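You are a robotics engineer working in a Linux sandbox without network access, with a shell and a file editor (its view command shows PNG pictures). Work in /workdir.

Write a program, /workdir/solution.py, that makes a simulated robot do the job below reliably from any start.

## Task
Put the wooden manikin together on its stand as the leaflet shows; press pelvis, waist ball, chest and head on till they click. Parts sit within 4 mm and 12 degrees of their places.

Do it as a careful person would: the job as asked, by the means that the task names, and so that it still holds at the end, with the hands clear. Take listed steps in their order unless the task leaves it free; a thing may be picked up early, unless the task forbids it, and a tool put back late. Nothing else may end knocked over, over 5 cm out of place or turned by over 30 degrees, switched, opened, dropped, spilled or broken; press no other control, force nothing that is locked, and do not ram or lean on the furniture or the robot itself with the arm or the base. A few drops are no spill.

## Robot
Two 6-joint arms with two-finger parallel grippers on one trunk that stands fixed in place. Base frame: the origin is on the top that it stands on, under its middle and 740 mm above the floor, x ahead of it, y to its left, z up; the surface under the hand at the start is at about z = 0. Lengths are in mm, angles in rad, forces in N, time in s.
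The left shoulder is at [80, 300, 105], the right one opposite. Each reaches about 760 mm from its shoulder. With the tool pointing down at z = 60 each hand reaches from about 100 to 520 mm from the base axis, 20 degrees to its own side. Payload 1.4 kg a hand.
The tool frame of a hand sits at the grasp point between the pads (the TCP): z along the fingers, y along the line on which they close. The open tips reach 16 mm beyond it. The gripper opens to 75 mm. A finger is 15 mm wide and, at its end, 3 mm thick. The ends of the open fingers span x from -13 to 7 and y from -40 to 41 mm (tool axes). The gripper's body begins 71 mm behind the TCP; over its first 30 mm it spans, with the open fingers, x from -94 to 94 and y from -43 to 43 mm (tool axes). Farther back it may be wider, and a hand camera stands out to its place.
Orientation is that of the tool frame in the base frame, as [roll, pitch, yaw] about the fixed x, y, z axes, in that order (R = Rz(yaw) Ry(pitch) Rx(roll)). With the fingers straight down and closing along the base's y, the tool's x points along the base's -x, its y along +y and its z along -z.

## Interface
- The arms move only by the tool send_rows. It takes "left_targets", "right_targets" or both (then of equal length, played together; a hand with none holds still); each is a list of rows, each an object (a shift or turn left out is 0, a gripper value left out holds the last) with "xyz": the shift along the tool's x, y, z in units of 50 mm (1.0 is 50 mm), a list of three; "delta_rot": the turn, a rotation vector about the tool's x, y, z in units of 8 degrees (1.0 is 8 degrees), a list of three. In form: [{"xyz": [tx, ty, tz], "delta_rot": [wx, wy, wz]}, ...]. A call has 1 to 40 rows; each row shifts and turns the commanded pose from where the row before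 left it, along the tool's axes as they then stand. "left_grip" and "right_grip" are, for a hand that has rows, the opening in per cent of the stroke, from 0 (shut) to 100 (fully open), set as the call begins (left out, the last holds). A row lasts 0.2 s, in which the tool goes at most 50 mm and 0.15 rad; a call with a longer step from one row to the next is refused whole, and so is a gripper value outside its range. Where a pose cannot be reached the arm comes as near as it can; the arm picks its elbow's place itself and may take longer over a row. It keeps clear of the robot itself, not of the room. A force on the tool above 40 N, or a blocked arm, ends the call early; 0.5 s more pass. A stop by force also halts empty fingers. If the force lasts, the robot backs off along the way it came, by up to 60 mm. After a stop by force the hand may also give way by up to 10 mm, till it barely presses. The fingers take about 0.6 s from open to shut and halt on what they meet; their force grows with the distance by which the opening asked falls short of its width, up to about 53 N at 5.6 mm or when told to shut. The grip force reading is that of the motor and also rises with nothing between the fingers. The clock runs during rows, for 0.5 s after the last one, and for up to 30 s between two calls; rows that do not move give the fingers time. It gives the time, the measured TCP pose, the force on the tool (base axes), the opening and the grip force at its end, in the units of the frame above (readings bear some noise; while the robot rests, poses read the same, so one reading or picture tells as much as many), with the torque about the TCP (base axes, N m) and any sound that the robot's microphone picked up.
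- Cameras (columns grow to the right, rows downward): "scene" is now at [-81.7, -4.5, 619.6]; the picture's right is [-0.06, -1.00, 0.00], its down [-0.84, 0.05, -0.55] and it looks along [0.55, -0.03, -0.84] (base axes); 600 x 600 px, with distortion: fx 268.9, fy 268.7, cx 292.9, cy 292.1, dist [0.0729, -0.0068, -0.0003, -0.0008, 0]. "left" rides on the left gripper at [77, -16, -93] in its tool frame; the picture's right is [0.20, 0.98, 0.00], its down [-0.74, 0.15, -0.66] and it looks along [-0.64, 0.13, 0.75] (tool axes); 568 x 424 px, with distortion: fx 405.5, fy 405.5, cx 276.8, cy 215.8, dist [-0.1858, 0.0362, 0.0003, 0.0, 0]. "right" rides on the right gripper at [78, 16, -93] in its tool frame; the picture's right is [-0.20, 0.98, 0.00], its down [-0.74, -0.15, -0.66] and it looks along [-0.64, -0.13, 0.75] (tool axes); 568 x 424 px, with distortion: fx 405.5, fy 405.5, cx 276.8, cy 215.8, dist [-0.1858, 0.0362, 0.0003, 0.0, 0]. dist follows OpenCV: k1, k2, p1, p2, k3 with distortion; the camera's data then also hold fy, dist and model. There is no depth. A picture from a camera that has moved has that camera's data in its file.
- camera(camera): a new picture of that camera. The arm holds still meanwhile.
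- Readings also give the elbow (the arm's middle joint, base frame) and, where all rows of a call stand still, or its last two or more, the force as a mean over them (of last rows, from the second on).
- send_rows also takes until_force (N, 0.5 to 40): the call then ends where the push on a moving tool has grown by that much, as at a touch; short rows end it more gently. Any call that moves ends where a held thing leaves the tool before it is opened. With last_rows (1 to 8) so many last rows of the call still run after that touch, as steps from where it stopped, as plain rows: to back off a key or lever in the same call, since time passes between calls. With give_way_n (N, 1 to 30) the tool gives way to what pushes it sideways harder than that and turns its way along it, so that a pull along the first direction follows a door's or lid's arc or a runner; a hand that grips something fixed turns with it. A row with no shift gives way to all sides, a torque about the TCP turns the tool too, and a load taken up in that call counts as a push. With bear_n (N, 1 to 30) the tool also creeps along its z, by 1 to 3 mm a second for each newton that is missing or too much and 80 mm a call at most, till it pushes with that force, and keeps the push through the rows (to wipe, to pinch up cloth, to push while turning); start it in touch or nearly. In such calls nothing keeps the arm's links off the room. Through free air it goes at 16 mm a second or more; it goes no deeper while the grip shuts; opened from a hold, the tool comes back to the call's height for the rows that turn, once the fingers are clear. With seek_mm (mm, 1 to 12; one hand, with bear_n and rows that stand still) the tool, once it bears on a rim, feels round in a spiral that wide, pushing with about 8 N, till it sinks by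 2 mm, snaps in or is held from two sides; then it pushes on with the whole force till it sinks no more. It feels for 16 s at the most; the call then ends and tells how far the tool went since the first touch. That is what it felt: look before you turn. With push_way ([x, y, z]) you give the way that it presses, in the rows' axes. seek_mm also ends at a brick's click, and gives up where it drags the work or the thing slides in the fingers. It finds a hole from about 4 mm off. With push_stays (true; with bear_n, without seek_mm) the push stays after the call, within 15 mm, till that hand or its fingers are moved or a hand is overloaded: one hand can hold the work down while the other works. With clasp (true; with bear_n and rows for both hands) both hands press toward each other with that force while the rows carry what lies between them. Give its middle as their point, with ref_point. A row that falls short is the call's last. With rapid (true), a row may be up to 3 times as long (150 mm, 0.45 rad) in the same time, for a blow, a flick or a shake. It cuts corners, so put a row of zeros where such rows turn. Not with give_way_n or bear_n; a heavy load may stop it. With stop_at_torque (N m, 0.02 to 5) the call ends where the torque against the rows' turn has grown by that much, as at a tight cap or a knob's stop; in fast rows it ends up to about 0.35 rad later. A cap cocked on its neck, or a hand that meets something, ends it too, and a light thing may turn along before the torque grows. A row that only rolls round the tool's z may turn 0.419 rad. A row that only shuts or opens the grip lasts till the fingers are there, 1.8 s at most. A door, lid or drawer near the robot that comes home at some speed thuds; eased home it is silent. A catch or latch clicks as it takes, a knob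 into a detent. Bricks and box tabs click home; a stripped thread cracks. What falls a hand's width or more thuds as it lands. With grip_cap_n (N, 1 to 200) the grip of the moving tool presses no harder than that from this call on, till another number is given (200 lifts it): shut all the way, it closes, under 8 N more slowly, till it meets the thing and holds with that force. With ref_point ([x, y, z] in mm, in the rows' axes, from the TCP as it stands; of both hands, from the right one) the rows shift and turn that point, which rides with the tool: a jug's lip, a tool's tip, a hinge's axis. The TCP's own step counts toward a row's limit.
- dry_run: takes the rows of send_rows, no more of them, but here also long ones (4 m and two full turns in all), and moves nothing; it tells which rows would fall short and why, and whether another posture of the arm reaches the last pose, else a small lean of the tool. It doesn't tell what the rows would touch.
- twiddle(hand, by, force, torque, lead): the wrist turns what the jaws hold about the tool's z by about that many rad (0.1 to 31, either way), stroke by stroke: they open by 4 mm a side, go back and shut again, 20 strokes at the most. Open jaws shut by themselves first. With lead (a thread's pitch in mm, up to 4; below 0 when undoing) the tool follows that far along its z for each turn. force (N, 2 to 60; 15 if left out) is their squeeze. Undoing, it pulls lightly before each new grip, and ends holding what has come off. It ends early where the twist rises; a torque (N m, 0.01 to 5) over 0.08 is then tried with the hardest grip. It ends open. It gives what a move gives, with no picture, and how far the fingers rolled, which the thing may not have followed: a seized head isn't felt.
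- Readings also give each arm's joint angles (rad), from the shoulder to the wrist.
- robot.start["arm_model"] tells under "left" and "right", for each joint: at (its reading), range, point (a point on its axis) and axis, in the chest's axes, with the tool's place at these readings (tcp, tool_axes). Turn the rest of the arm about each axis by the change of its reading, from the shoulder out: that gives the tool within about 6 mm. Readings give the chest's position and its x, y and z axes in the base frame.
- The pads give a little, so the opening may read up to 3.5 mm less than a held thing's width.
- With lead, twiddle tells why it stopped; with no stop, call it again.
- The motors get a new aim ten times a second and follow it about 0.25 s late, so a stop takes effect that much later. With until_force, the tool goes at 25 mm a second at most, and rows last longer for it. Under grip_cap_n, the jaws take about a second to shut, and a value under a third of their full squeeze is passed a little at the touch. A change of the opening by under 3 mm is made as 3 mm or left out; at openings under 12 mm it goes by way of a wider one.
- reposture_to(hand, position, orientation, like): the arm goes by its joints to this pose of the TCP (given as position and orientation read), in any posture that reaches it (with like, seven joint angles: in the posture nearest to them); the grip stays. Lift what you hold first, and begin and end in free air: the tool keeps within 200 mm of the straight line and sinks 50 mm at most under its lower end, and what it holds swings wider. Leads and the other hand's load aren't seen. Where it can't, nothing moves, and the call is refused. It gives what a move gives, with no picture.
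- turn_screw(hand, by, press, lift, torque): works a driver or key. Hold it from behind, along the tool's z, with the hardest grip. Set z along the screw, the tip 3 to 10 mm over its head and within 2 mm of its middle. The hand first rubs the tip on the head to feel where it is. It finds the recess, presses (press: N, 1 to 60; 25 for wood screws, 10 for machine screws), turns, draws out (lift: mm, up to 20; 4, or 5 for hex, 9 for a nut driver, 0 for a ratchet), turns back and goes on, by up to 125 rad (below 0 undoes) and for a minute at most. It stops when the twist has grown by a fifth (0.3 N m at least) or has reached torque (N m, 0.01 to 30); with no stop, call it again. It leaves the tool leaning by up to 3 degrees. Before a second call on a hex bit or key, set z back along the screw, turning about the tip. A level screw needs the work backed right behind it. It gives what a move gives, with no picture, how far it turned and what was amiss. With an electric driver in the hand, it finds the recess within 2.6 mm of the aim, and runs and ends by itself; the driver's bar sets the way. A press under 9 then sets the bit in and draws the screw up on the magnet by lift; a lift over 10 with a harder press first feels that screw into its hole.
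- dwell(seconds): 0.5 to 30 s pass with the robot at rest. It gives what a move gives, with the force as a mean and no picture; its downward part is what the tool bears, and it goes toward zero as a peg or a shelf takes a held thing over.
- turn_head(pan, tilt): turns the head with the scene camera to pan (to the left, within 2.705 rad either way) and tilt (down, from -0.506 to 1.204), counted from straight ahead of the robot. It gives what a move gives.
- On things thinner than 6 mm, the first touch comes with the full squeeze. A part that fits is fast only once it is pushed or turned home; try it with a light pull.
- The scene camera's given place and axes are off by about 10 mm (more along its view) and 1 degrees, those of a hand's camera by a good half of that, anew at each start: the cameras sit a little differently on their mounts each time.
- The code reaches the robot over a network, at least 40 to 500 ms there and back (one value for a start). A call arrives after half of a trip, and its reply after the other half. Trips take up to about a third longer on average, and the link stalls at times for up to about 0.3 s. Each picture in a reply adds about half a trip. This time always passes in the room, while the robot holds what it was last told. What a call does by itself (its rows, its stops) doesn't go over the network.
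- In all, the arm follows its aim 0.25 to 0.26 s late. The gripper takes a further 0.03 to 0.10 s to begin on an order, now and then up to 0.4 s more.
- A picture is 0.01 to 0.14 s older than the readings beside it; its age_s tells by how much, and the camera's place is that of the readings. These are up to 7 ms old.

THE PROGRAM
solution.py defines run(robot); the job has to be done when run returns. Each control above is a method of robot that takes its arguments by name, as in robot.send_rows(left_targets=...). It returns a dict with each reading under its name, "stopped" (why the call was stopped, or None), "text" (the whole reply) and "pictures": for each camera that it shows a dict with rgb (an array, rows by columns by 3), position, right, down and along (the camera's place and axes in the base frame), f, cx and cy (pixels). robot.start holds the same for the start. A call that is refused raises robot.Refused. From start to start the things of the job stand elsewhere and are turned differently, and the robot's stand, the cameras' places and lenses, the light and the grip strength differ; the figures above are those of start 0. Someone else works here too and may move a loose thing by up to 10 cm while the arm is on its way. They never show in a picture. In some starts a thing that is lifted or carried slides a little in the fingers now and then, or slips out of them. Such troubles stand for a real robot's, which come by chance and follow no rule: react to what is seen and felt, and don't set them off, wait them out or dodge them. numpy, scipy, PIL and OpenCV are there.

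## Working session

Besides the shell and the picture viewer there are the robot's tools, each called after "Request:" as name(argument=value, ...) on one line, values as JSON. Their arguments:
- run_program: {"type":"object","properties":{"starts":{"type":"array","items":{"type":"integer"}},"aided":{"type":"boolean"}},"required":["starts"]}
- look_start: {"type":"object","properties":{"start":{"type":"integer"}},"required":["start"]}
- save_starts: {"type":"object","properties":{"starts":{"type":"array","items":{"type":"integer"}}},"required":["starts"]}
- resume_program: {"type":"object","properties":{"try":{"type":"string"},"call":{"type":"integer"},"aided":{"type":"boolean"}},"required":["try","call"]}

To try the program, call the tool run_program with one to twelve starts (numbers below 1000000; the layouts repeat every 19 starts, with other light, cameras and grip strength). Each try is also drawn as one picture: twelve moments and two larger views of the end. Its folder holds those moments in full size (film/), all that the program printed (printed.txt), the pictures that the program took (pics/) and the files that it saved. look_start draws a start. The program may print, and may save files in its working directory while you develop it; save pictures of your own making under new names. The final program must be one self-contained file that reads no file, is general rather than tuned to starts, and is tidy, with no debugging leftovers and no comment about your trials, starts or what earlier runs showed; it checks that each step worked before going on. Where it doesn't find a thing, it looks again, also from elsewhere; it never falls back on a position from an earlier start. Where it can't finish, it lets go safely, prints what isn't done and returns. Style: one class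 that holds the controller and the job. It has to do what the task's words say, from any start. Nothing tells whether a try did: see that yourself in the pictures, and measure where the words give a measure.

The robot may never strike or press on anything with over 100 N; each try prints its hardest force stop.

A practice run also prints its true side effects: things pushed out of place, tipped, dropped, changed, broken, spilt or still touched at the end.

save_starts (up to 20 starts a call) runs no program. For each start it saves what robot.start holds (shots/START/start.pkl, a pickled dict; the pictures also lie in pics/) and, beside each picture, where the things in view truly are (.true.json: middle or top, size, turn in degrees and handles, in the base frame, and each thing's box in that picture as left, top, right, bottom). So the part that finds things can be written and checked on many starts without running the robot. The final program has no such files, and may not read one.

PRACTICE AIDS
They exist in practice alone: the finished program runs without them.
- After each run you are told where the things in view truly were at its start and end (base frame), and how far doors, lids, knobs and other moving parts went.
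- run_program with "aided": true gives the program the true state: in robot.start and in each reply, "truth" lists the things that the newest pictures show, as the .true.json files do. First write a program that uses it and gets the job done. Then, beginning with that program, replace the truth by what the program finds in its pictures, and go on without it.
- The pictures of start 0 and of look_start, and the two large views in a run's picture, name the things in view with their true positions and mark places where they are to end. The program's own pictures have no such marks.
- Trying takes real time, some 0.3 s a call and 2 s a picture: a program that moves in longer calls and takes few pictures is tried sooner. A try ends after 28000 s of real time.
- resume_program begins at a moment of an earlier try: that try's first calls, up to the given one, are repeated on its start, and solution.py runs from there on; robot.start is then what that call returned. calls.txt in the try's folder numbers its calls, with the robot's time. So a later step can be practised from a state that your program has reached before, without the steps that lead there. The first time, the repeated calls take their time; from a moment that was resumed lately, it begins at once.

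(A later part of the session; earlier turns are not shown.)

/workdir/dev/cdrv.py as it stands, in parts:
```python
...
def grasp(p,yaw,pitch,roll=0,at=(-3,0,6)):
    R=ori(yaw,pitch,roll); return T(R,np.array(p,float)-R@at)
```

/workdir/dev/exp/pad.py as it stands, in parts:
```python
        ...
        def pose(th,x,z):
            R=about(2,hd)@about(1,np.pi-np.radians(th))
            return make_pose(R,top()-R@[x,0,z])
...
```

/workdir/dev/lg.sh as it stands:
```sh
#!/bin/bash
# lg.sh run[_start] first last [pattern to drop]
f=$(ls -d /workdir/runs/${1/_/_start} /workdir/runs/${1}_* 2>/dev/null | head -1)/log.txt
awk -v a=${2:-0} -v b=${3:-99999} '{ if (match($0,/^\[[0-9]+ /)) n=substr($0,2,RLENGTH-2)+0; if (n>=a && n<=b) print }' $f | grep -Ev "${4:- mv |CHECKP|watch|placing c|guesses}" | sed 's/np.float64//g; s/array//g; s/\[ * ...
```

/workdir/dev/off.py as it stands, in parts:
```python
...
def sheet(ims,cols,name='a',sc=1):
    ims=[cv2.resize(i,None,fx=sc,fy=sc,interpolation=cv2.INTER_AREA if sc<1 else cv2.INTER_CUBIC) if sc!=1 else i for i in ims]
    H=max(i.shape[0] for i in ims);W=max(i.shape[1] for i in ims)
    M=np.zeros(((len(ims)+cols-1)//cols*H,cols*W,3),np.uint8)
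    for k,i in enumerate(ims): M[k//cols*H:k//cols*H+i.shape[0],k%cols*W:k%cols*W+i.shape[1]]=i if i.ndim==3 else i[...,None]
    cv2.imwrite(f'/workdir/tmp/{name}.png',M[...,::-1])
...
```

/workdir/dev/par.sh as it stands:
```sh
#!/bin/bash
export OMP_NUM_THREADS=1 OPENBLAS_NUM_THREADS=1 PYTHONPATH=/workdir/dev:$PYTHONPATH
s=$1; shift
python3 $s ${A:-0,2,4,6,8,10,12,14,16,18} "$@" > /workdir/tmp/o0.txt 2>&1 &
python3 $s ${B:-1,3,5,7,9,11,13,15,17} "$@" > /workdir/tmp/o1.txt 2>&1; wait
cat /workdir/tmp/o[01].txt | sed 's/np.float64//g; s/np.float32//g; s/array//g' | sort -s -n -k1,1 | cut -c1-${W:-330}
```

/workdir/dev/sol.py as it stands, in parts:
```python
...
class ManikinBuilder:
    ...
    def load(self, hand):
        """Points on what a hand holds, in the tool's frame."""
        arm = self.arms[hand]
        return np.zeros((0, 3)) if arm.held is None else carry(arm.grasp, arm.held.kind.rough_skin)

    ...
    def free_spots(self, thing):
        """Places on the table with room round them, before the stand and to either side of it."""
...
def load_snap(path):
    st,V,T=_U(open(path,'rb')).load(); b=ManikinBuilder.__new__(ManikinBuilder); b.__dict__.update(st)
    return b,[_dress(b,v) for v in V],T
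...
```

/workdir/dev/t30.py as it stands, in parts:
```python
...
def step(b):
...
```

```bash
cd /workdir/runs; cat /workdir/tmp/t30.txt | tail -11; grep -E "PLAN|SETBACK|LEFT|handover|search" 037_start42/log.txt | cut -c1-150 | head -30
```

```text
8 15 193 s foL2 foR9> foR7 shR1 shL1 thL1 thL1 peR4> peL1 waL2 chR6> chL0 arL2 arR5 heR1
9 18 232 s foL4> foL2 foL4> foR2 shR0 shR2> shL1 thR0 thR2 peR4> peL2 waR2 chR4> chR4 arL2 arR10 heR3> heR0
10 14 432 s foR5> foL2 foR5> foR2 shR0 shR8* thR0 thL1 peR1 waR2 chR6= arR3 arL3 heL3
11 14 377 s foL2 foL5> foR2 shL1 shR1 thL1 thR2 peR2 waR5> waL1 chR5 arL2 arR10 heR1
12 14 236 s foL3 foL9> foR7 shR1 shL1 thL1 thR1 peR1 waL2 chR4> chR0 arL3 arR4 heR0
13 14 311 s foL4> foL2 foR4> foR2 shR1 shL1 thR0 thL1 peR2 waR2 chR5= arL2 arR6 heR0
14 15 284 s foL4> foL2 foL5> foR2 shR0 shL1 thR0 thR1 peR3 waR2 chR4> chL0 arL3 arR4 heR0
15 14 307 s foL4> foR2 foL13= shR1 shL2 thR1 thL1 peL2 waR2 chR1 arL2 arR6 heR14> heL0
16 20 296 s foL5> foL2 foL12> foL13> foL15> foL18> foL19> !!foot[-34. 258.] shR1 shL1 thL1 thL1 peR6> peL1 waL2 chR4> chL0 arL2 arR5 heR0
17 15 227 s foL7 foL9> foR6 shR1 shL1 thL1 thR1 peL2 waR2 chR4> chR1 arR3 arL3 heR4> heL4
18 18 170 s foL4> foL2 foL11> foL12> foL11> foR2 shL0 shR1 thL0 thL0 peR2 waL1 chR6> chL0 arL2 arR6 heL5> heL3
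[56 289s] PLAN foot left put down 15 3.65 [239.56 145.46   9.13] 4.4 [ 0. -0. 37.] [-0.  0. -1.]
[74 393s] PLAN foot right fit 15 1.71 [275.76 111.39   9.82] 4.4 [-2.3  -8.6  35.47] [ 0.21  0.78 -0.59]
[119 515s] LEFT right foot [-0.61 -0.12  0.18 -0.23  0.09 -0.87] 0.59 167 False
[119 540s] PLAN foot right put down 15 4.15 [389.34  97.5    9.22] 18.6 [-26.35   0.    17.95] [ 0.67  0.   -0.74]
[138 620s] PLAN foot left fit 15 1.65 [308.31 132.91   9.57] 4.4 [ 2.3   8.6  35.47] [-0.21 -0.78 -0.59]
[182 732s] LEFT left foot [-0.32 -0.07 -0.02 -0.04  0.06 -1.03] 0.54 120 False
[182 764s] PLAN shin left fit 15 0.81 [ 161.18 -205.58   -0.28] 20.8 [ 3.01  2.18 38.35] [-0.6  -0.44 -0.67]
[214 854s] LEFT left shin [-0.42 -0.32 -0.32 -0.09 -0.22 -0.  ] 0.62 194 False
[214 865s] PLAN shin right put down 15 2.63 [ 174.74 -281.22    0.12] 20.8 [ 0.08 -0.06 35.99] [-0.08  0.06 -0.99]
[233 925s] PLAN shin right fit 15 0.64 [169.19  59.32   0.27] 20.8 [-0.6  -0.44 35.67] [ 0.6   0.44 -0.67]
[264 999s] LEFT right shin [ 0.87  0.37 -0.1  -0.28 -0.89  0.  ] 0.56 212 False
[264 1014s] PLAN thigh right fit 15 0.53 [411.2   20.87   8.78] 26.2 [-0.74  0.33 39.59] [ 0.74 -0.33 -0.59]
[295 1094s] LEFT left thigh [-0.15 -0.09 -0.02 -0.05 -0.09  0.  ] 0.62 208 False
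[295 1103s] PLAN thigh right fit 15 0.53 [257.65 -17.08   9.18] 26.2 [-0.08 -0.8  39.59] [ 0.08  0.8  -0.59]
[326 1176s] LEFT right thigh [-0.23  0.39  0.17 -0.02 -0.35 -0.  ] 0.41 227 False
[326 1182s] PLAN pelvis right fit 15 1.83 [158.82 -97.85   0.29] 38.6 [ 0.    5.35 18.95] [-0.   -0.67 -0.74]
[340 1232s] SETBACK the right arm stopped: stopped in row 16 (right hand): the held thing left the tool; the commanded pose is now the measured one
[354 1285s] search [ 332.29 -133.01    0.  ] 6
[368 1345s] search [160.   -97.89   0.  ] 6
[368 1346s] SETBACK the pelvis is not to be seen
[379 1386s] search [200. 250.   0.] 4
[393 1445s] search [200. -50.   0.] 6
[406 1485s] search [ 200. -350.    0.] 4
[420 1522s] search [420. 250.   0.] 6
[434 1562s] search [420. -50.   0.] 6
[446 1589s] search [ 420. -350.    0.] 6
[446 1596s] PLAN pelvis right put down 15 7.84 [ 333.4  -485.87   17.84] 29.7 [ -9.53 -16.5   14.85] [ 0.87  0.5  -0.  ]
[463 1645s] PLAN pelvis left fit 15 1.54 [157.09  53.02  20.71] 62.2 [-4.57  0.   11.03] [ 0.91  0.   -0.41]
[522 1783s] LEFT pelvis [ 0.29 -0.01 -0.48 -0.25  0.07 -1.28] 0.48 144 True
[522 1795s] PLAN waist ball right put down 15 4.78 [90.16 -6.35  0.46] 30.0 [ 2.63 -1.91 18.71] [-0.33  0.24 -0.91]
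```

```bash
cd /workdir/dev; ls ../runs/037_start42/s_0[1-3]*.jpg | xargs -n1 basename | tr '\n' ' '; cat pics.py; W=170 ./lg.sh 037_start42 305 341
```

```text
s_0103_held.jpg s_0108_held.jpg s_0114_held.jpg s_0119_left.jpg s_0123_re.jpg s_0127_close.jpg s_0130_held.jpg s_0132_held.jpg s_0138_re.jpg s_0142_re.jpg s_0145_close.jpg s_0148_held.jpg s_0153_held.jpg s_0158_held.jpg s_0167_held.jpg s_0171_held.jpg s_0177_held.jpg s_0182_left.jpg s_0186_re.jpg s_0190_close.jpg s_0194_held.jpg s_0198_held.jpg s_0203_held.jpg s_0209_held.jpg s_0214_left.jpg s_0217_re.jpg s_0220_close.jpg s_0223_held.jpg s_0226_held.jpg s_0233_re.jpg s_0236_re.jpg s_0240_close.jpg s_0243_held.jpg s_0248_held.jpg s_0253_held.jpg s_0259_held.jpg s_0264_left.jpg s_0268_re.jpg s_0272_close.jpg s_0275_held.jpg s_0279_held.jpg s_0284_held.jpg s_0290_held.jpg s_0295_left.jpg s_0299_re.jpg s_0303_close.jpg s_0306_held.jpg s_0310_held.jpg s_0315_held.jpg s_0321_held.jpg s_0326_left.jpg s_0330_re.jpg s_0334_close.jpg s_0337_held.jpg s_0368_re.jpg s_0393_re.jpg """python3 pics.py run first last [cols] -> tmp/a.png of the snaps"""
import sys,glob,cv2,numpy as np,os
run=(glob.glob('/workdir/runs/'+sys.argv[1].replace('_','_start'))+glob.glob(f'/workdir/runs/{sys.argv[1]}_*'))[0]; a,b=int(sys.argv[2]),int(sys.argv[3]); cols=int(sys.argv[4]) if len(sys.argv)>4 else 4
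T=[]
for f in sorted(glob.glob(run+'/s_*.jpg')):
    n=os.path.basename(f)
    if a<=int(n[2:6])<=b:
        im=cv2.imread(f)
        for k in range(im.shape[1]//400):
            t=im[:,k*400:k*400+400].copy(); cv2.putText(t,n[2:-4],(3,14),0,.5,(0,0,255),1); T.append(t)
T=T[:cols*3]
T+=[T[0]*0]*(-len(T)%cols)
cv2.imwrite('/workdir/tmp/a.png',np.vstack([np.hstack(T[i:i+cols]) for i in range(0,len(T),cols)]))awk: fatal: cannot open file `/log.txt' for reading: No such file or directory
```

View /workdir/runs/037_start42/film.png

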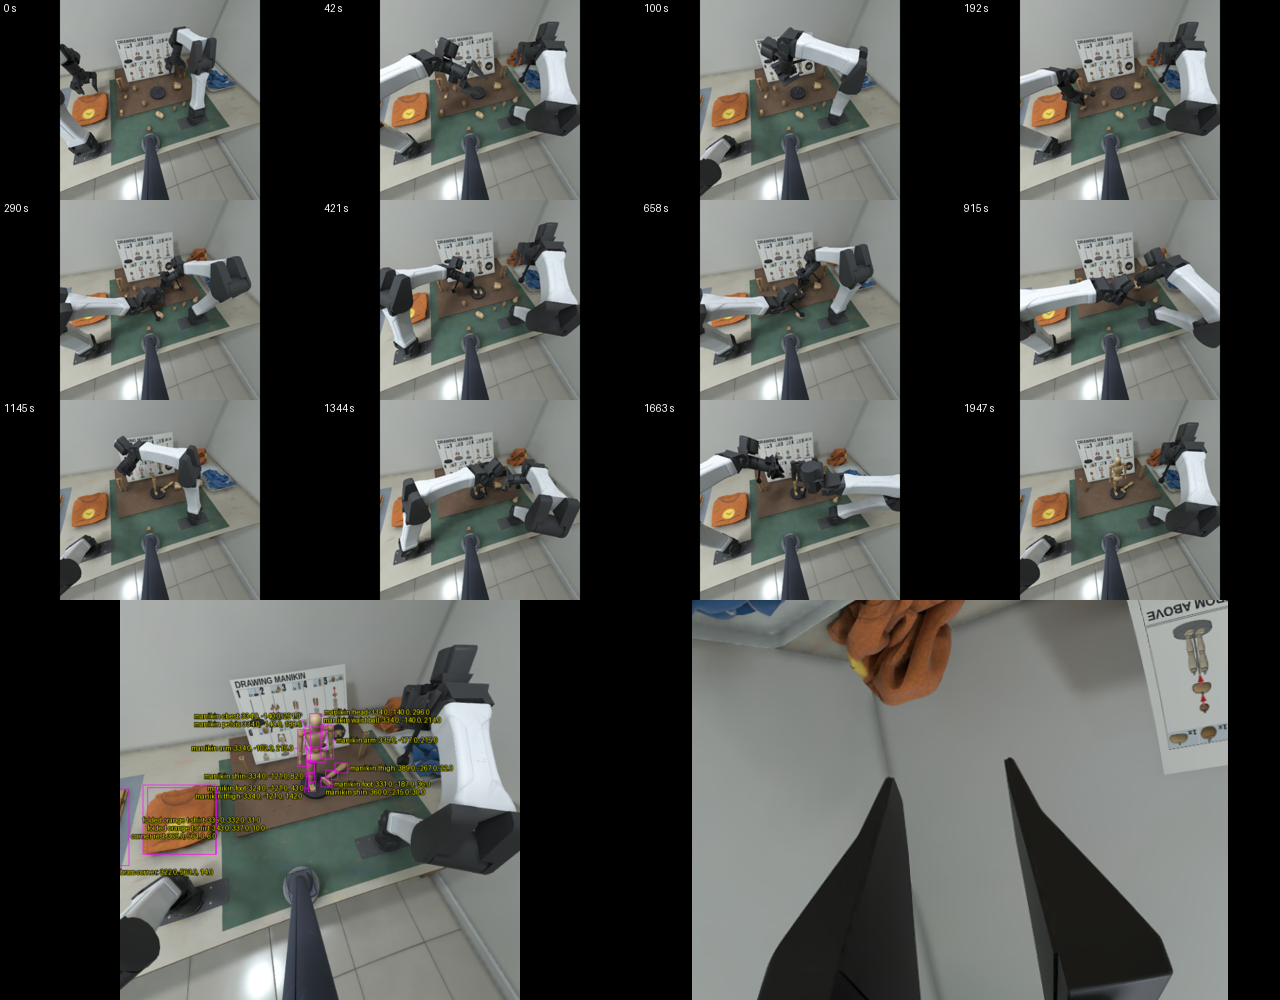

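```bash
cd /workdir/dev; W=230 ./lg.sh 037_42 326 342; for s in 56 46; do echo; grep -B6 -A1 "SETBACK" ../runs/037_start$s/log.txt | cut -c1-250; done; grep -h "left the tool" ../runs/03[0-3]*/log.txt | grep -v SETBACK | cut -c1-200
```

```text
[326 1176s] LEFT right thigh [-0.23 0.39 0.17 -0.02 -0.35 -0. ] 0.41 227 False
[326 1182s] PLAN pelvis right fit 15 1.83 [158.82 -97.85 0.29] 38.6 [0. 5.35 18.95] [-0. -0.67 -0.74]
[330 1194s] recheck pelvis [0.97 -0.17 -0.02 -0.35 0.61 0.56] 0.65 113
[334 1198s] close 0.47 138 [0. 0. 0. 0. 0. 0.] [-1.36 0.4 1.09]
[337 1202s] in hand [-0.51 -0.02 0.92 0.55 -0.99 -0.06] 0.55 125
[340 1232s] SETBACK the right arm stopped: stopped in row 16 (right hand): the held thing left the tool; the commanded pose is now the measured one

[460 1664s]   mv l 8  at [ 329.5 -105.6  278.8] lag [ 1.8 -4.2  2. ] F [1.6, -2.1, 0.2] gap 45.2 0.1  
[462 1665s] LEFT chest [ 0.5  -0.01 -0.54  0.07  0.15 -0.94] 0.68 226 True
[462 1668s] CHECKPOINT 462 1087.9
[462 1676s] PLAN arm left fit 9 2.11 [422.74  93.62 144.45] 18.6 [-0.   27.63  3.26] [ 0.   -0.85 -0.52]
[463 1684s]   mv l 1 {'left_grip': 36.8} at [ 329.6 -104.5  278.2] lag [ 2.  -3.1  1.3] F [1.0, -1.6, 0.3] gap 33.3 50.5  
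[464 1694s]   mv l 18  at [396.9  42.2 245.3] lag [ -23.7 -112.6   78.8] F [0.6, -0.3, 0.5] gap 27.7 0.1 stopped in row 8 (left hand): the held thing left the tool; the commanded pose is now the measured one ['stopped in row 8 (left hand): the held t
[466 1696s] SETBACK the left arm stopped: stopped in row 8 (left hand): the held thing left the tool; the commanded pose is now the measured one
[466 1696s] CHECKPOINT 466 1107.4

[443 1444s]   mv l 8  at [295.8 -51.4 277.3] lag [ 0.9 -2.2 -0.3] F [1.1, -1.0, 0.1] gap 45.1 0.0  
[445 1445s] LEFT chest [-0.15 -0.11 -0.09 -0.08  0.09  0.96] 0.68 240 True
[445 1448s] CHECKPOINT 445 924.3
[445 1457s] PLAN arm left fit 9 2.32 [388.32 145.89 144.78] 18.6 [-0.83 27.17  3.86] [ 0.1 -0.8 -0.6]
[446 1464s]   mv l 1 {'left_grip': 36.8} at [295.9 -50.9 277.5] lag [ 1.  -1.8 -0.1] F [2.6, -1.6, 1.3] gap 33.2 30.3  
[447 1473s]   mv l 17  at [349.9  41.5 248.9] lag [ -30.4 -157.3   69.5] F [-0.3, -0.1, 0.8] gap 27.3 0.1 stopped in row 6 (left hand): the held thing left the tool; the commanded pose is now the measured one ['stopped in row 6 (left hand): the held 
[449 1475s] SETBACK the left arm stopped: stopped in row 6 (left hand): the held thing left the tool; the commanded pose is now the measured one
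[449 1475s] CHECKPOINT 449 941.3
[612 1393s]   mv r 15  at [ 407.9 -297.8  234.9] lag [  78.3 -214.   -70. ] F [0.4, -0.2, 0.1] gap 0.0 0.0 stopped in row 3 (right hand): the held thing left the tool; the commanded pose is now the me
[554 1463s]   mv r 36  at [ 301.4 -293.4  301.2] lag [ 125.3 -121.5  259.1] F [-0.4, -1.1, 2.0] gap 0.0 0.1 stopped in row 14 (right hand): the held thing left the tool; the commanded pose is now the 
[164 618s]   mv l 22  at [247.7 112.3 263.7] lag [ -52.1 -300.6   13.9] F [0.8, -0.1, 1.5] gap 57.0 0.0 stopped in row 4 (right hand): the held thing left the tool; the commanded pose is now the measu
```

```bash
cd /workdir/dev; cat lg.sh; awk -F'[][ ]' '$2>=333 && $2<=341' ../runs/037_start42/log.txt | cut -c1-420; sed -n '335,341p' ../runs/037_start42/calls.txt | cut -c1-200; python3 pics.py 037_42 321 368 4
```

```text
#!/bin/bash
# lg.sh run[_start] first last [pattern to drop]
f=$(ls -d /workdir/runs/${1/_/_start} /workdir/runs/${1}_* 2>/dev/null | head -1)/log.txt
awk -v a=${2:-0} -v b=${3:-99999} '{ if (match($0,/^\[[0-9]+ /)) n=substr($0,2,RLENGTH-2)+0; if (n>=a && n<=b) print }' $f | grep -Ev "${4:- mv |CHECKP|watch|placing c|guesses}" | sed 's/np.float64//g; s/array//g; s/\[ */[/g' | tr -s ' ' | cut -c1-${W:-150}
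[333 1197s]   mv r 2  at [ 157.1 -101.5   18.2] lag [ 2.5 -0.7 -1.8] F [1.1, -0.2, -0.7] gap 53.8 0.0  
[334 1198s]   close 0.47 138 [0. 0. 0. 0. 0. 0.] [-1.36  0.4   1.09]
[335 1199s]   mv r 1 {'right_grip': 0.0, 'grip_cap_n': 30.0} at [ 157.1 -101.6   18.2] lag [ 2.6 -0.8 -1.8] F [0.2, -0.4, 0.2] gap 37.4 29.7  
[336 1201s]   mv r 8  at [ 156.6 -102.1   44.7] lag [ 2.2 -1.3 -5.4] F [0.1, -0.3, -1.9] gap 37.4 29.1  
[337 1202s]     guesses [0.59 0.55 0.56 0.3  0.21 0.52 0.05]
[337 1202s]   in hand [-0.51 -0.02  0.92  0.55 -0.99 -0.06] 0.55 125
[337 1202s] CHECKPOINT 337 856.1
[337 1202s] placing costs [0.74] 0.74
[337 1205s] watch 50 [2.28 2.31] [[ 0.98 -0.2   0.03]] [ 0.12  0.93 -0.34]
[338 1225s]   mv r 16  at [ 332.9 -137.4  213.9] lag [-4.9  8.1  7.2] F [-7.3, 0.5, -5.4] gap 3.4 31.6 stopped in row 16 (right hand): the held thing left the tool; the commanded pose is now the measured one ['stopped in row 16 (right hand): the held thing left the tool; the commanded pose is now the measured one']
[340 1232s] SETBACK the right arm stopped: stopped in row 16 (right hand): the held thing left the tool; the commanded pose is now the measured one
[341 1235s] CHECKPOINT 341 873.3
335 853.6 s send_rows
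336 856.1 s send_rows
337 856.5 s camera
338 868.0 s send_rows
339 870.4 s dwell
340 871.5 s reposture_to
341 873.3 s dwell
```

```bash
cd /workdir/dev; awk -F'[][ ]' '$2>=341 && $2<=450' ../runs/037_start42/log.txt | grep -E "mv r|heard" | cut -c1-150 | head -24; cat > t36.py <<'E'
from off import *
b,V,T=load_snap('/workdir/runs/037_start42/v_search354.pkl')
sheet([v.rgb for v in V],3,'b',0.8)
E
./r t36.py
```

```text
[342 1245s]   mv r 19  at [ 253.8 -140.4  217.8] lag [ 0.1 -0.8 -0.4] F [2.0, 0.0, 0.0] gap 3.4 31.4  
[346 1261s]   mv r 17  at [ 399.4 -152.9  230. ] lag [-1.7 -0.  -0.8] F [-2.0, 0.3, -1.4] gap 3.4 31.7  
[350 1275s]   mv r 19  at [ 304.3 -412.1  242.7] lag [-0.7  0.9 -2.2] F [1.8, 1.3, -2.5] gap 3.6 32.7  
[353 1284s]   mv r 22  at [ 269.2 -287.1  181.6] lag [-0.5 -0.3  0.5] F [1.2, -0.1, 1.4] gap 3.6 33.3  
[356 1297s]   mv r 10  at [ 179.8 -208.8  167. ] lag [ 0.5 -0.6 -2.4] F [2.4, -0.5, -0.5] gap 3.6 32.7  
[360 1315s]   mv r 29  at [  68.3 -142.3  153. ] lag [0.4 0.7 1.2] F [1.8, -0.8, 0.0] gap 3.6 33.3  
[362 1321s]   mv r 14  at [222.6 -89.5 197.5] lag [ 0.7  0.6 -3.3] F [-1.9, 0.1, -1.7] gap 3.6 32.8  
[367 1345s]   mv r 36  at [ 253.3 -125.9  152.3] lag [-2.3 -1.3 -1.7] F [-0.1, -1.6, -1.4] gap 3.6 33.0  
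[369 1351s]   mv r 12  at [226.5  64.7 222.4] lag [-0.6 -2.2 -1.5] F [-0.2, -1.1, -0.4] gap 3.6 32.2  
[371 1363s]   mv r 40  at [196.1 149.9 205.5] lag [ 0.9 -3.  -0.3] F [2.9, 3.8, 4.3] gap 3.6 33.1  
[372 1365s]   mv r 8  at [102.4 174.4 156. ] lag [-0.  -2.4  2. ] F [-0.5, -1.3, -0.3] gap 3.6 33.3  
[374 1373s]   mv r 19  at [210.7 214.9 192. ] lag [-0.9 -0.5  1. ] F [0.1, 0.0, 0.1] gap 3.6 32.8  
[377 1384s]   mv r 34  at [276.7 198.2 195.3] lag [ 1.  -1.1 -5.2] F [0.5, 0.0, 0.0] gap 3.6 33.2  
[380 1400s]   mv r 37  at [ 304.5 -410.1  242.7] lag [-0.5  2.9 -2.1] F [1.3, 0.5, 1.7] gap 3.6 32.8  
[383 1410s]   mv r 18  at [ 163.  -159.2  199. ] lag [ 3.2 -1.2 -0.6] F [0.1, -1.0, 0.3] gap 3.6 32.5  
[387 1425s]   mv r 30  at [ 272.3 -124.8  161.2] lag [-0.9 -0.4 -1.5] F [-0.3, -0.8, -2.0] gap 3.6 33.3  
[389 1435s]   mv r 25  at [ 304.4 -411.1  243.3] lag [-0.6  1.9 -1.5] F [1.0, 0.3, 0.8] gap 3.0 30.2  
[392 1444s]   mv r 21  at [ 175.3 -155.1  154. ] lag [-0.4  0.1 -0.5] F [2.0, -0.5, 0.5] gap 3.2 30.4  
[394 1450s]   mv r 18  at [ 304.1 -411.2  239.2] lag [-0.9  1.8 -5.7] F [-0.2, 0.7, -2.0] gap 3.4 31.8  
[399 1461s]   mv r 2  at [ 304.1 -411.1  239.2] lag [-0.9  1.9 -5.7] F [-0.2, 1.2, -2.2] gap 3.4 31.4  
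[400 1465s]   mv r 21  at [ 193.3 -439.6  191.3] lag [-0.7  0.3 -0.4] F [-0.7, 1.4, -0.5] gap 3.4 31.8  
[402 1473s]   mv r 18  at [ 218.9 -439.1  200.7] lag [-85.6 -26.8 -43. ] F [0.5, 0.5, -0.8] gap 0.0 44.4 stopped in row 6 (right hand): the held thing
[405 1484s]   mv r 35  at [ 231.7 -350.6  184.5] lag [-0.8 -0.8  2. ] F [-1.0, -2.1, 0.8] gap 0.0 44.8  
[416 1515s]   mv r 40  at [469.7  32.  189.1] lag [-0.1 -0.5 -0.1] F [-8.6, -9.1, -6.9] gap 0.0 44.0  
```

View /workdir/tmp/b.png

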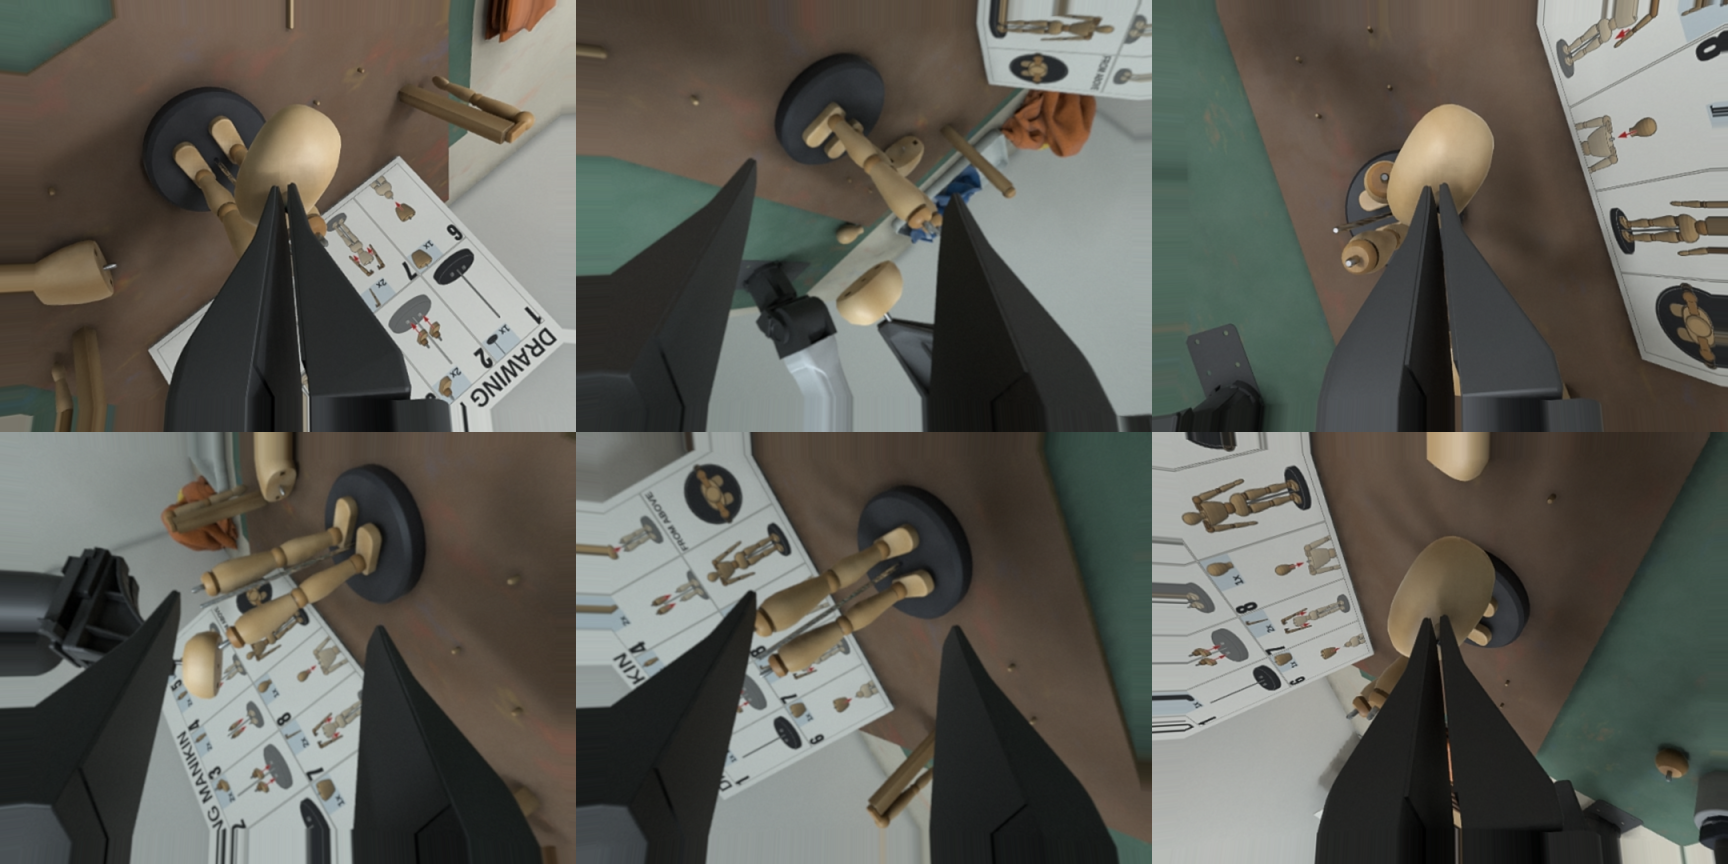

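```bash
cd /workdir/dev; grep -E "PLAN arm|SETBACK" ../runs/037_start45/log.txt | cut -c1-150; W=175 ./lg.sh 037_45 455 512 "CHECKP|watch|placing c|guesses" | sed -n '/PLAN arm right/,$p' | head -64
```

```text
[421 1348s] PLAN arm left fit 9 3.16 [436.22 192.22 144.5 ] 18.6 [-0.98 26.63  4.49] [ 0.12 -0.73 -0.67]
[424 1364s] PLAN arm left fit 9 2.39 [437.2  200.14 145.38] 18.6 [-2.51 30.9   2.66] [ 0.23 -0.92 -0.32]
[453 1442s] SETBACK the arm does not come off
[453 1453s] PLAN arm right fit 9 3.59 [436.04 194.25 146.4 ] 18.6 [-1.93 14.45  3.56] [ 0.24  0.79 -0.56]
[485 1532s] PLAN arm right fit 9 3.73 [ 431.16 -267.35  144.21] 18.6 [ 2.57 28.55  6.47] [-0.23 -0.7  -0.67]
[530 1649s] SETBACK the right arm stopped: out of reach
[485 1532s] PLAN arm right fit 9 3.73 [431.16 -267.35 144.21] 18.6 [2.57 28.55 6.47] [-0.23 -0.7 -0.67]
[486 1539s] mv r 19 at [418.6 -323.8 178.3] lag [0.4 -0. 1.7] F [-0.5, 2.2, -1.1] gap 26.3 0.0 
[487 1540s] recheck arm [0.14 -0.4 0.77 0.61 0.01 -0.68] 0.55 85
[488 1541s] mv r 3 at [424.2 -310.8 161.6] lag [0.9 -0.7 -0.7] F [3.8, -1.8, 2.1] gap 26.3 0.1 
[489 1542s] mv r 4 at [429. -298.6 150.6] lag [1.2 -1.3 0.1] F [2.0, -1.9, 1.4] gap 26.3 0.0 
[490 1542s] mv r 2 at [428. -296.8 150.4] lag [0.9 -1.1 -0.1] F [2.4, -1.4, 0.4] gap 26.3 0.0 
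[491 1543s] close 0.5 116 [-0.23 -0.64 0.12 0.31 -0.27 -0.08] [-0.39 -0.25 0.18]
[492 1545s] mv r 1 {'right_grip': 0.0, 'grip_cap_n': 30.0} at [428.1 -297. 151. ] lag [1.1 -1.5 0.4] F [-4.0, 2.6, 1.1] gap 17.2 27.3 
[493 1547s] mv r 6 at [426.6 -296.2 170.5] lag [-0.5 -0.5 -0.2] F [-0.8, 0.5, -2.0] gap 17.2 27.1 
[493 1547s] drawn [-1.52 0.81 19.52 0.11 0.52 0.16]
[494 1548s] mv r 3 at [425.2 -295.4 170.2] lag [-1.5 -0.2 -0.4] F [-2.0, 1.3, -1.3] gap 17.2 27.5 
[495 1549s] in hand [-0.32 0.54 -1.34 -3.68 0.58 -0.68] 0.47 90
[496 1556s] mv r 14 at [339.3 -94.2 299.9] lag [-3.4 -2. 0. ] F [-0.7, -0.2, -1.4] gap 17.2 27.7 
[497 1559s] mv l 12 at [262. -6.1 292.2] lag [1.6 0.5 -0.8] F [0.4, 0.5, -1.9] gap 74.9 0.1 
[499 1561s] in hand [-0.06 1.08 0.81 1.32 -0.39 0.73] 0.65 205 ((0.66), 628, ([0.1, 0.2, -0.3, 0. , -0. , -0.1]))
[499 1561s] miss [2.91 1.78 -8.08 -1.45 0.06 -0.89]
[500 1562s] mv r 3 at [340.2 -93.7 294.2] lag [-1.9 -1.1 1.6] F [2.1, 0.1, 0.4] gap 17.2 27.5 
[501 1563s] mv r 2 at [340.7 -92.4 293.3] lag [-2.4 -0.8 1.8] F [0.4, -1.3, 1.1] gap 17.2 27.3 
[502 1564s] mv r 2 at [341.2 -92.3 291.4] lag [-2.5 -0.9 0.4] F [0.6, -0.5, 2.1] gap 17.2 27.6 
[504 1565s] in hand [-0.61 -1.41 0.02 -0.1 -0.39 0.3 ] 0.69 205 ((0.66), 618, ([-0.8, -1.3, -0.3, 0.1, 0. , 0. ]))
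[504 1566s] miss [0.75 -0.01 1.06 -0.1 0.4 -0.59]
[505 1567s] mv r 5 at [342.6 -92.2 289.2] lag [-1.2 -1.5 1.2] F [2.5, 1.1, 2.6] gap 17.2 27.0 
[505 1567s] down [0.62 0.08 11.02] 0
[506 1570s] mv r 5 at [342.7 -92. 287.9] lag [-0.7 -1.1 3. ] F [0.5, 0.9, 1.1] gap 17.2 27.6 
[506 1570s] down [0.74 0.27 9.78] 0
[507 1574s] mv r 5 at [342.5 -92.1 287.5] lag [-0.3 -0.9 5.6] F [0.0, -0.5, 2.6] gap 17.2 26.8 
[507 1574s] down [0.69 0.26 9.57] 1
[508 1578s] mv r 8 at [342.1 -92.3 281.9] lag [-0.4 -0.7 1.5] F [-0.6, 0.4, 0.5] gap 17.2 27.3 
[508 1578s] down [0.19 0.01 3.73] 0
[509 1581s] mv r 5 at [342.3 -92.1 278.4] lag [-0.3 -0.3 2.4] F [2.0, 0.2, 3.0] gap 17.2 27.1 
[509 1581s] down [0.35 0.15 0.24] 0
[511 1583s] in hand [0.41 -0.14 0.05 0.08 -0.2 -1.24] 0.65 179 ((0.66), 607, ([-0.2, -0.2, -0.2, 0.1, 0.2, -0.4]))
[511 1583s] seated [0.51 0.2 0.26]
[512 1585s] mv r 1 at [341.9 -92.4 278.8] lag [-0.7 -0. 0.4] F [-1.8, -0.4, -3.1] gap 17.2 26.6 
```

```bash
cd /workdir/dev; W=150 ./lg.sh 037_45 422 462 "CHECKP|watch|placing c|guesses" | awk 'NR<=22 || /drawn|SETB|PLAN|recheck|close/'; W=400 ./lg.sh 037_45 515 535 "CHECKP|watch|placing c|guesses| mv l" | grep -E "PLAN|reach|handover"; python3 pics.py 037_45 422 462 4
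```

```text
[422 1354s] mv l 1 {'left_grip': 36.8} at [363.7 58.8 255.4] lag [0.7 1.1 -1. ] F [-2.2, 0.4, -1.9] gap 28.1 0.2 
[423 1356s] mv l 12 at [429.5 242.8 171.7] lag [-3.2 -2. -0.9] F [-0.8, -1.2, -0.3] gap 28.1 0.1 
[424 1357s] recheck arm [0.98 7.92 0.88 4.68 0.63 7.6 ] 0.5 89
[424 1364s] PLAN arm left fit 9 2.39 [437.2 200.14 145.38] 18.6 [-2.51 30.9 2.66] [0.23 -0.92 -0.32]
[425 1370s] mv l 10 at [419.7 264.1 162.1] lag [0.3 -0.5 -3.2] F [-0.1, 1.3, 0.1] gap 28.1 0.1 
[426 1371s] recheck arm [-1.47 -4.35 -0.15 -5.08 -1.54 -3.66] 0.66 98
[427 1372s] mv l 3 at [427.4 243.8 150.8] lag [-0.2 -0.2 -1.6] F [-3.2, -0.5, -0.8] gap 28.1 0.0 
[428 1373s] mv l 4 at [433.9 227.2 144.5] lag [1.5 -0.3 -2.5] F [1.7, 1.6, 0.1] gap 28.1 0.0 
[429 1374s] mv l 2 at [433.3 227.2 145. ] lag [2.2 0.2 -3.8] F [3.5, 2.2, -0.5] gap 28.1 0.1 
[430 1374s] mv l 2 at [431.7 226.9 146. ] lag [1.4 0.6 -4.1] F [1.4, 0.5, -1.5] gap 28.1 0.0 
[431 1375s] close 0.52 126 [1.14 -0.7 -0.73 0.68 0.35 0.31] [1.44 -1.05 0.68]
[432 1377s] mv l 1 {'left_grip': 0.0, 'grip_cap_n': 30.0} at [431.8 227.1 146.8] lag [1.5 0.6 -3.5] F [-0.6, -1.1, 1.5] gap 17.4 30.4 
[433 1380s] mv l 6 at [432. 227.8 150.2] lag [1.3 1.2 -20.2] F [0.2, -3.3, -5.8] gap 17.2 30.0 
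[433 1380s] drawn [0.21 0.65 3.38 2.21 0.95 0.04]
[434 1382s] mv l 2 at [432. 227.1 148.5] lag [1.7 1.8 -1.7] F [-0.7, 0.9, 1.8] gap 17.2 30.0 
[435 1387s] mv l 9 at [431.8 226.7 147.9] lag [1.7 1.4 -1.3] F [1.0, 0.7, 0.9] gap 17.2 30.2 
[436 1391s] mv l 6 at [432.1 228.1 150.3] lag [1.4 1.5 -20.2] F [0.9, -1.4, -5.7] gap 17.2 30.3 
[436 1391s] drawn [0.23 0.95 3.46 1.86 0.71 0.27]
[437 1393s] mv l 2 at [431.1 225.2 148.3] lag [1. -0.1 -2. ] F [2.3, 3.8, 0.9] gap 17.2 29.3 
[438 1397s] mv l 9 at [431.6 226.1 148.4] lag [1.5 0.9 -0.9] F [0.9, -1.6, -0.6] gap 17.2 30.2 
[439 1401s] mv l 6 at [431.9 227.8 150.8] lag [1.2 1.2 -19.8] F [-0.6, -1.5, -5.0] gap 17.2 30.5 
[439 1401s] drawn [0.03 0.64 3.91 1.47 2.3 1.13]
[442 1410s] drawn [-0.77 -0.19 3.57 0.7 1.06 1.83]
[445 1420s] drawn [1.2 -0.43 5.13 0.22 1.29 -2.06]
[448 1430s] drawn [2.19 0.05 9.69 6.47 6.23 -2.08]
[453 1442s] SETBACK the arm does not come off
[453 1453s] PLAN arm right fit 9 3.59 [436.04 194.25 146.4 ] 18.6 [-1.93 14.45 3.56] [0.24 0.79 -0.56]
[456 1462s] recheck arm [-0.24 -0.51 -1.45 -0.83 0.82 -3.64] 0.67 55
[460 1465s] close 0.66 79 [-0.36 -0.15 0.19 -0.58 0.16 0.57] [-0.32 -0.19 -2.19]
[462 1471s] drawn [-1.36 -1.52 16.08 -0.42 0.23 0.07]
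[516 1596s] PLAN head right hand over 8 5.87 [478.81 -396.44 7.74] 15.2 [-10.7 -2.27 4.15] [0.97 0.21 -0.1 ]
[527 1627s] handover inf put down 3.09
[528 1646s] mv r 29 at [196.4 -27.7 58.4] lag [8.4 -13.8 8.5] F [0.2, -0.2, 0.3] gap 15.6 28.3 ['right hand out of reach, approached as far as the arm can: row 26 (row 26: the arm would meet the other arm; short by 16.0 mm and 0.017 rad)']
[530 1649s] SETBACK the right arm stopped: out of reach
[531 1656s] handover 3.06 put down 3.09
```

```bash
cd /workdir/runs; grep "drawn" 03[3-7]*/log.txt | sed 's/log.txt//; s/  */ /g' | cut -c1-100
```

```text
033_start11/:[418 1169s] drawn [-0.08 -0.06 18.17 -0.04 0.05 -0.01]
033_start11/:[448 1249s] drawn [-0.37 0.37 21.37 -0.12 -0.31 0.04]
033_start12/:[432 1105s] drawn [ 0.68 0.1 19.38 0.06 -0.29 0.02]
033_start12/:[464 1174s] drawn [-0.75 -0.16 18.07 -0.07 0.11 -0.11]
033_start9/:[476 1328s] drawn [-0.89 0.35 15.79 0.16 0.36 -0.09]
033_start9/:[524 1425s] drawn [-0.11 -0.09 15.49 0.02 0.06 -0.02]
037_start42/:[627 2116s] drawn [ 0.28 0.04 19.12 0.02 -0.08 -0.11]
037_start42/:[664 2203s] drawn [-0.48 0.43 20.61 -0.13 -0.22 -0.01]
037_start43/:[400 1395s] drawn [ 0.17 -0.05 20.38 0.06 -0.32 -0.05]
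037_start43/:[437 1505s] drawn [-0.5 -0.24 19.27 -0.09 -0.11 0.02]
037_start45/:[433 1380s] drawn [0.21 0.65 3.38 2.21 0.95 0.04]
037_start45/:[436 1391s] drawn [0.23 0.95 3.46 1.86 0.71 0.27]
037_start45/:[439 1401s] drawn [0.03 0.64 3.91 1.47 2.3 1.13]
037_start45/:[442 1410s] drawn [-0.77 -0.19 3.57 0.7 1.06 1.83]
037_start45/:[445 1420s] drawn [ 1.2 -0.43 5.13 0.22 1.29 -2.06]
037_start45/:[448 1430s] drawn [ 2.19 0.05 9.69 6.47 6.23 -2.08]
037_start45/:[462 1471s] drawn [-1.36 -1.52 16.08 -0.42 0.23 0.07]
037_start45/:[493 1547s] drawn [-1.52 0.81 19.52 0.11 0.52 0.16]
037_start46/:[460 1509s] drawn [ 0.51 -0.09 1.12 -1.37 1.03 -0.22]
037_start46/:[463 1520s] drawn [-0.5 -0.18 19.48 0.01 0.11 0.04]
037_start46/:[497 1597s] drawn [-1.61 0.89 19. 0.22 0.38 -0.12]
037_start56/:[474 1719s] drawn [-0.53 -0.14 15.46 0.13 0.55 0.01]
037_start56/:[534 1883s] drawn [ 0.11 0.43 20.82 -0.22 -0.33 -0.06]
```

```bash
cd /workdir/dev; grep -E "PLAN foot|LEFT .* foot" ../runs/037_start56/log.txt | cut -c1-150; cat > t37.py <<'E'
from t30 import *
n=int(sys.argv[1])
b,_=load(f'/workdir/tmp/lay_{n}.pkl')
old=b.stopovers
def so(thing,fitting):
    P,C=old(thing,fitting); P=np.array(P); up=P[:,2,2]>0.9
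    print('   spots',b.free_spots(thing)[:,:2].ravel(),'standing',C[up].min().round(1),'lying',np.sort(C[~up])[:4]); return P,C
b.stopovers=so
for k in range(6):
    if b.seats[1].pose is not None and b.seats[0].pose is not None: break
    before={id(t):t.pose for t in b.things}
    p=step(b); P=before[id(p.thing)]; T=P@p.grasp
    print(n,p.hand,p.purpose,round(p.cost,1),'from',P[:3,3],P[:3,2],'w',p.width,'toolz',T[:3,2],'in part',p.grasp[:3,2],'to',p.thing.pose[:3,3],p.thing.pose[:3,2],flush=True)
E
A=16 B=18 ./par.sh t37.py >/dev/null; cat ../tmp/o[01].txt
```

```text
[56 315s] PLAN foot left put down 15 3.66 [205.76 169.52   9.29] 4.4 [ 0. -0. 37.] [-0.  0. -1.]
[73 432s] PLAN foot right fit 15 1.66 [294.32 110.66   9.91] 4.4 [-0.   -8.9  35.47] [ 0.    0.81 -0.59]
[117 550s] LEFT right foot [-0.07 -0.18  0.17 -0.09  0.   -0.45] 0.63 165 False
[117 570s] PLAN foot left put down 15 11.13 [463.47 180.35   9.17] 45.2 [-10.8   10.76   3.71] [ 0.   -0.98  0.21]
[136 689s] PLAN foot left hand over 15 8.04 [179.07  26.11  11.26] 4.4 [ 2.71 10.11 25.6 ] [-0.25 -0.92  0.31]
[173 871s] PLAN foot left fit 15 1.75 [294.84 133.24   9.43] 4.4 [-4.45  7.71 35.47] [ 0.4  -0.7  -0.59]
[204 937s] LEFT left foot [-0.59 -0.09  0.31  0.21 -0.01 -1.33] 0.66 76 False
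   spots [ 130.    0.  300.  170.  370. -230.] standing 1.7 lying [3.38 3.38 3.38 3.38]
   spots [ 130.    0.  300.  170.  370. -230.] standing 1.7 lying [3.38 3.38 3.38 3.38]
16 left put down 4.8 from [467.59 112.98   9.54] [-0.02  0.    1.  ] w 4.4 toolz [ 0.12 -0.01 -0.99] in part [ 0.03 -0.1  -0.99] to [301.88 180.64   9.  ] [0. 0. 1.]
   spots [ 130.    0.  160.  190.  370. -230.] standing 5.4 lying [3.38 3.38 3.38 3.38]
16 left fit 1.7 from [301.88 180.64   9.  ] [0. 0. 1.] w 4.4 toolz [ 0.81  0.07 -0.59] in part [ 0.21 -0.78 -0.59] to [301.88 180.64   9.  ] [0. 0. 1.]
   spots [ 130.    0.  300.  170.  370. -230.] standing 1.7 lying [3.38 3.38 3.38 3.38]
16 left put down 11.8 from [223.31 236.86  10.05] [-0.31  0.95 -0.  ] w 45.2 toolz [-0.03  0.1  -0.99] in part [-0.   -0.99  0.1 ] to [119.2 -15.4   9.3] [0. 1. 0.]
   spots [ 130.    0.  300.  170.  370. -230.] standing 1.7 lying [3.38 3.38 3.38 3.38]
16 left put down 13.3 from [119.2 -15.4   9.3] [0. 1. 0.] w 45.2 toolz [ 0.   -0.1  -0.99] in part [-0.   -0.99 -0.1 ] to [317.05 177.94  18.3 ] [-0.5  -0.87  0.  ]
   spots [ 130.    0.  300.  170.  370. -230.] standing 1.7 lying [3.38 3.38 3.38 3.38]
16 left put down 15.4 from [317.05 177.94  18.3 ] [-0.5  -0.87  0.  ] w 45.2 toolz [-0.05 -0.09 -0.99] in part [ 0.   -0.99  0.1 ] to [111.26   1.65   9.3 ] [0.87 0.5  0.  ]
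   spots [ 130.    0.  300.  170.  370. -230.] standing 1.7 lying [3.38 3.38 3.38 3.38]
16 left put down 17.5 from [111.26   1.65   9.3 ] [0.87 0.5  0.  ] w 45.2 toolz [ 0.09  0.05 -0.99] in part [ 0.   -0.99  0.1 ] to [317.05 177.94  18.3 ] [-0.5  -0.87  0.  ]
   spots [160.  30. 310. 120. 160.  30.] standing 1.6 lying [3.33 3.33 3.33 3.33]
   spots [160.  30. 290. 120. 160.  30.] standing 1.6 lying [3.33 3.33 3.33 3.33]
18 left put down 3.6 from [205.78 168.54   9.38] [-0.01 -0.03  1.  ] w 4.4 toolz [ 0.01  0.03 -1.  ] in part [-0.  0. -1.] to [288.12 130.64   9.  ] [0. 0. 1.]
   spots [160.  30. 160. 130. 160.  30.] standing 4.9 lying [3.33 3.33 3.33 3.33]
18 left fit 1.6 from [288.12 130.64   9.  ] [0. 0. 1.] w 4.4 toolz [ 0.73  0.34 -0.59] in part [ 0.21 -0.78 -0.59] to [288.12 130.64   9.  ] [0. 0. 1.]
   spots [160.  30. 290. 120. 160.  30.] standing 1.7 lying [3.33 3.33 3.33 3.33]
18 left put down 11.1 from [463.53 179.57   9.49] [-0.07  1.    0.01] w 45.2 toolz [-0.01  0.21 -0.98] in part [ 0.   -0.98  0.21] to [272.95 112.06  18.3 ] [0.5  0.87 0.  ]
   spots [160.  30. 290. 120. 160.  30.] standing 1.7 lying [3.33 3.33 3.33 3.33]
18 left put down 12.3 from [272.95 112.06  18.3 ] [0.5  0.87 0.  ] w 45.2 toolz [-0.1  -0.18 -0.98] in part [-0.   -0.98 -0.21] to [308.74 118.35  18.3 ] [-0.87 -0.5   0.  ]
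   spots [160.  30. 290. 120. 160.  30.] standing 1.7 lying [3.33 3.33 3.33 3.33]
18 left put down 11.4 from [308.74 118.35  18.3 ] [-0.87 -0.5   0.  ] w 4.4 toolz [ 0.43  0.25 -0.87] in part [-0.   -0.87 -0.5 ] to [302.31 117.87   9.  ] [0. 0. 1.]
18 right fit 1.7 from [302.31 117.87   9.  ] [0. 0. 1.] w 4.4 toolz [ 0.66  0.46 -0.59] in part [ 0.21  0.78 -0.59] to [302.31 117.87   9.  ] [0. 0. 1.]
```

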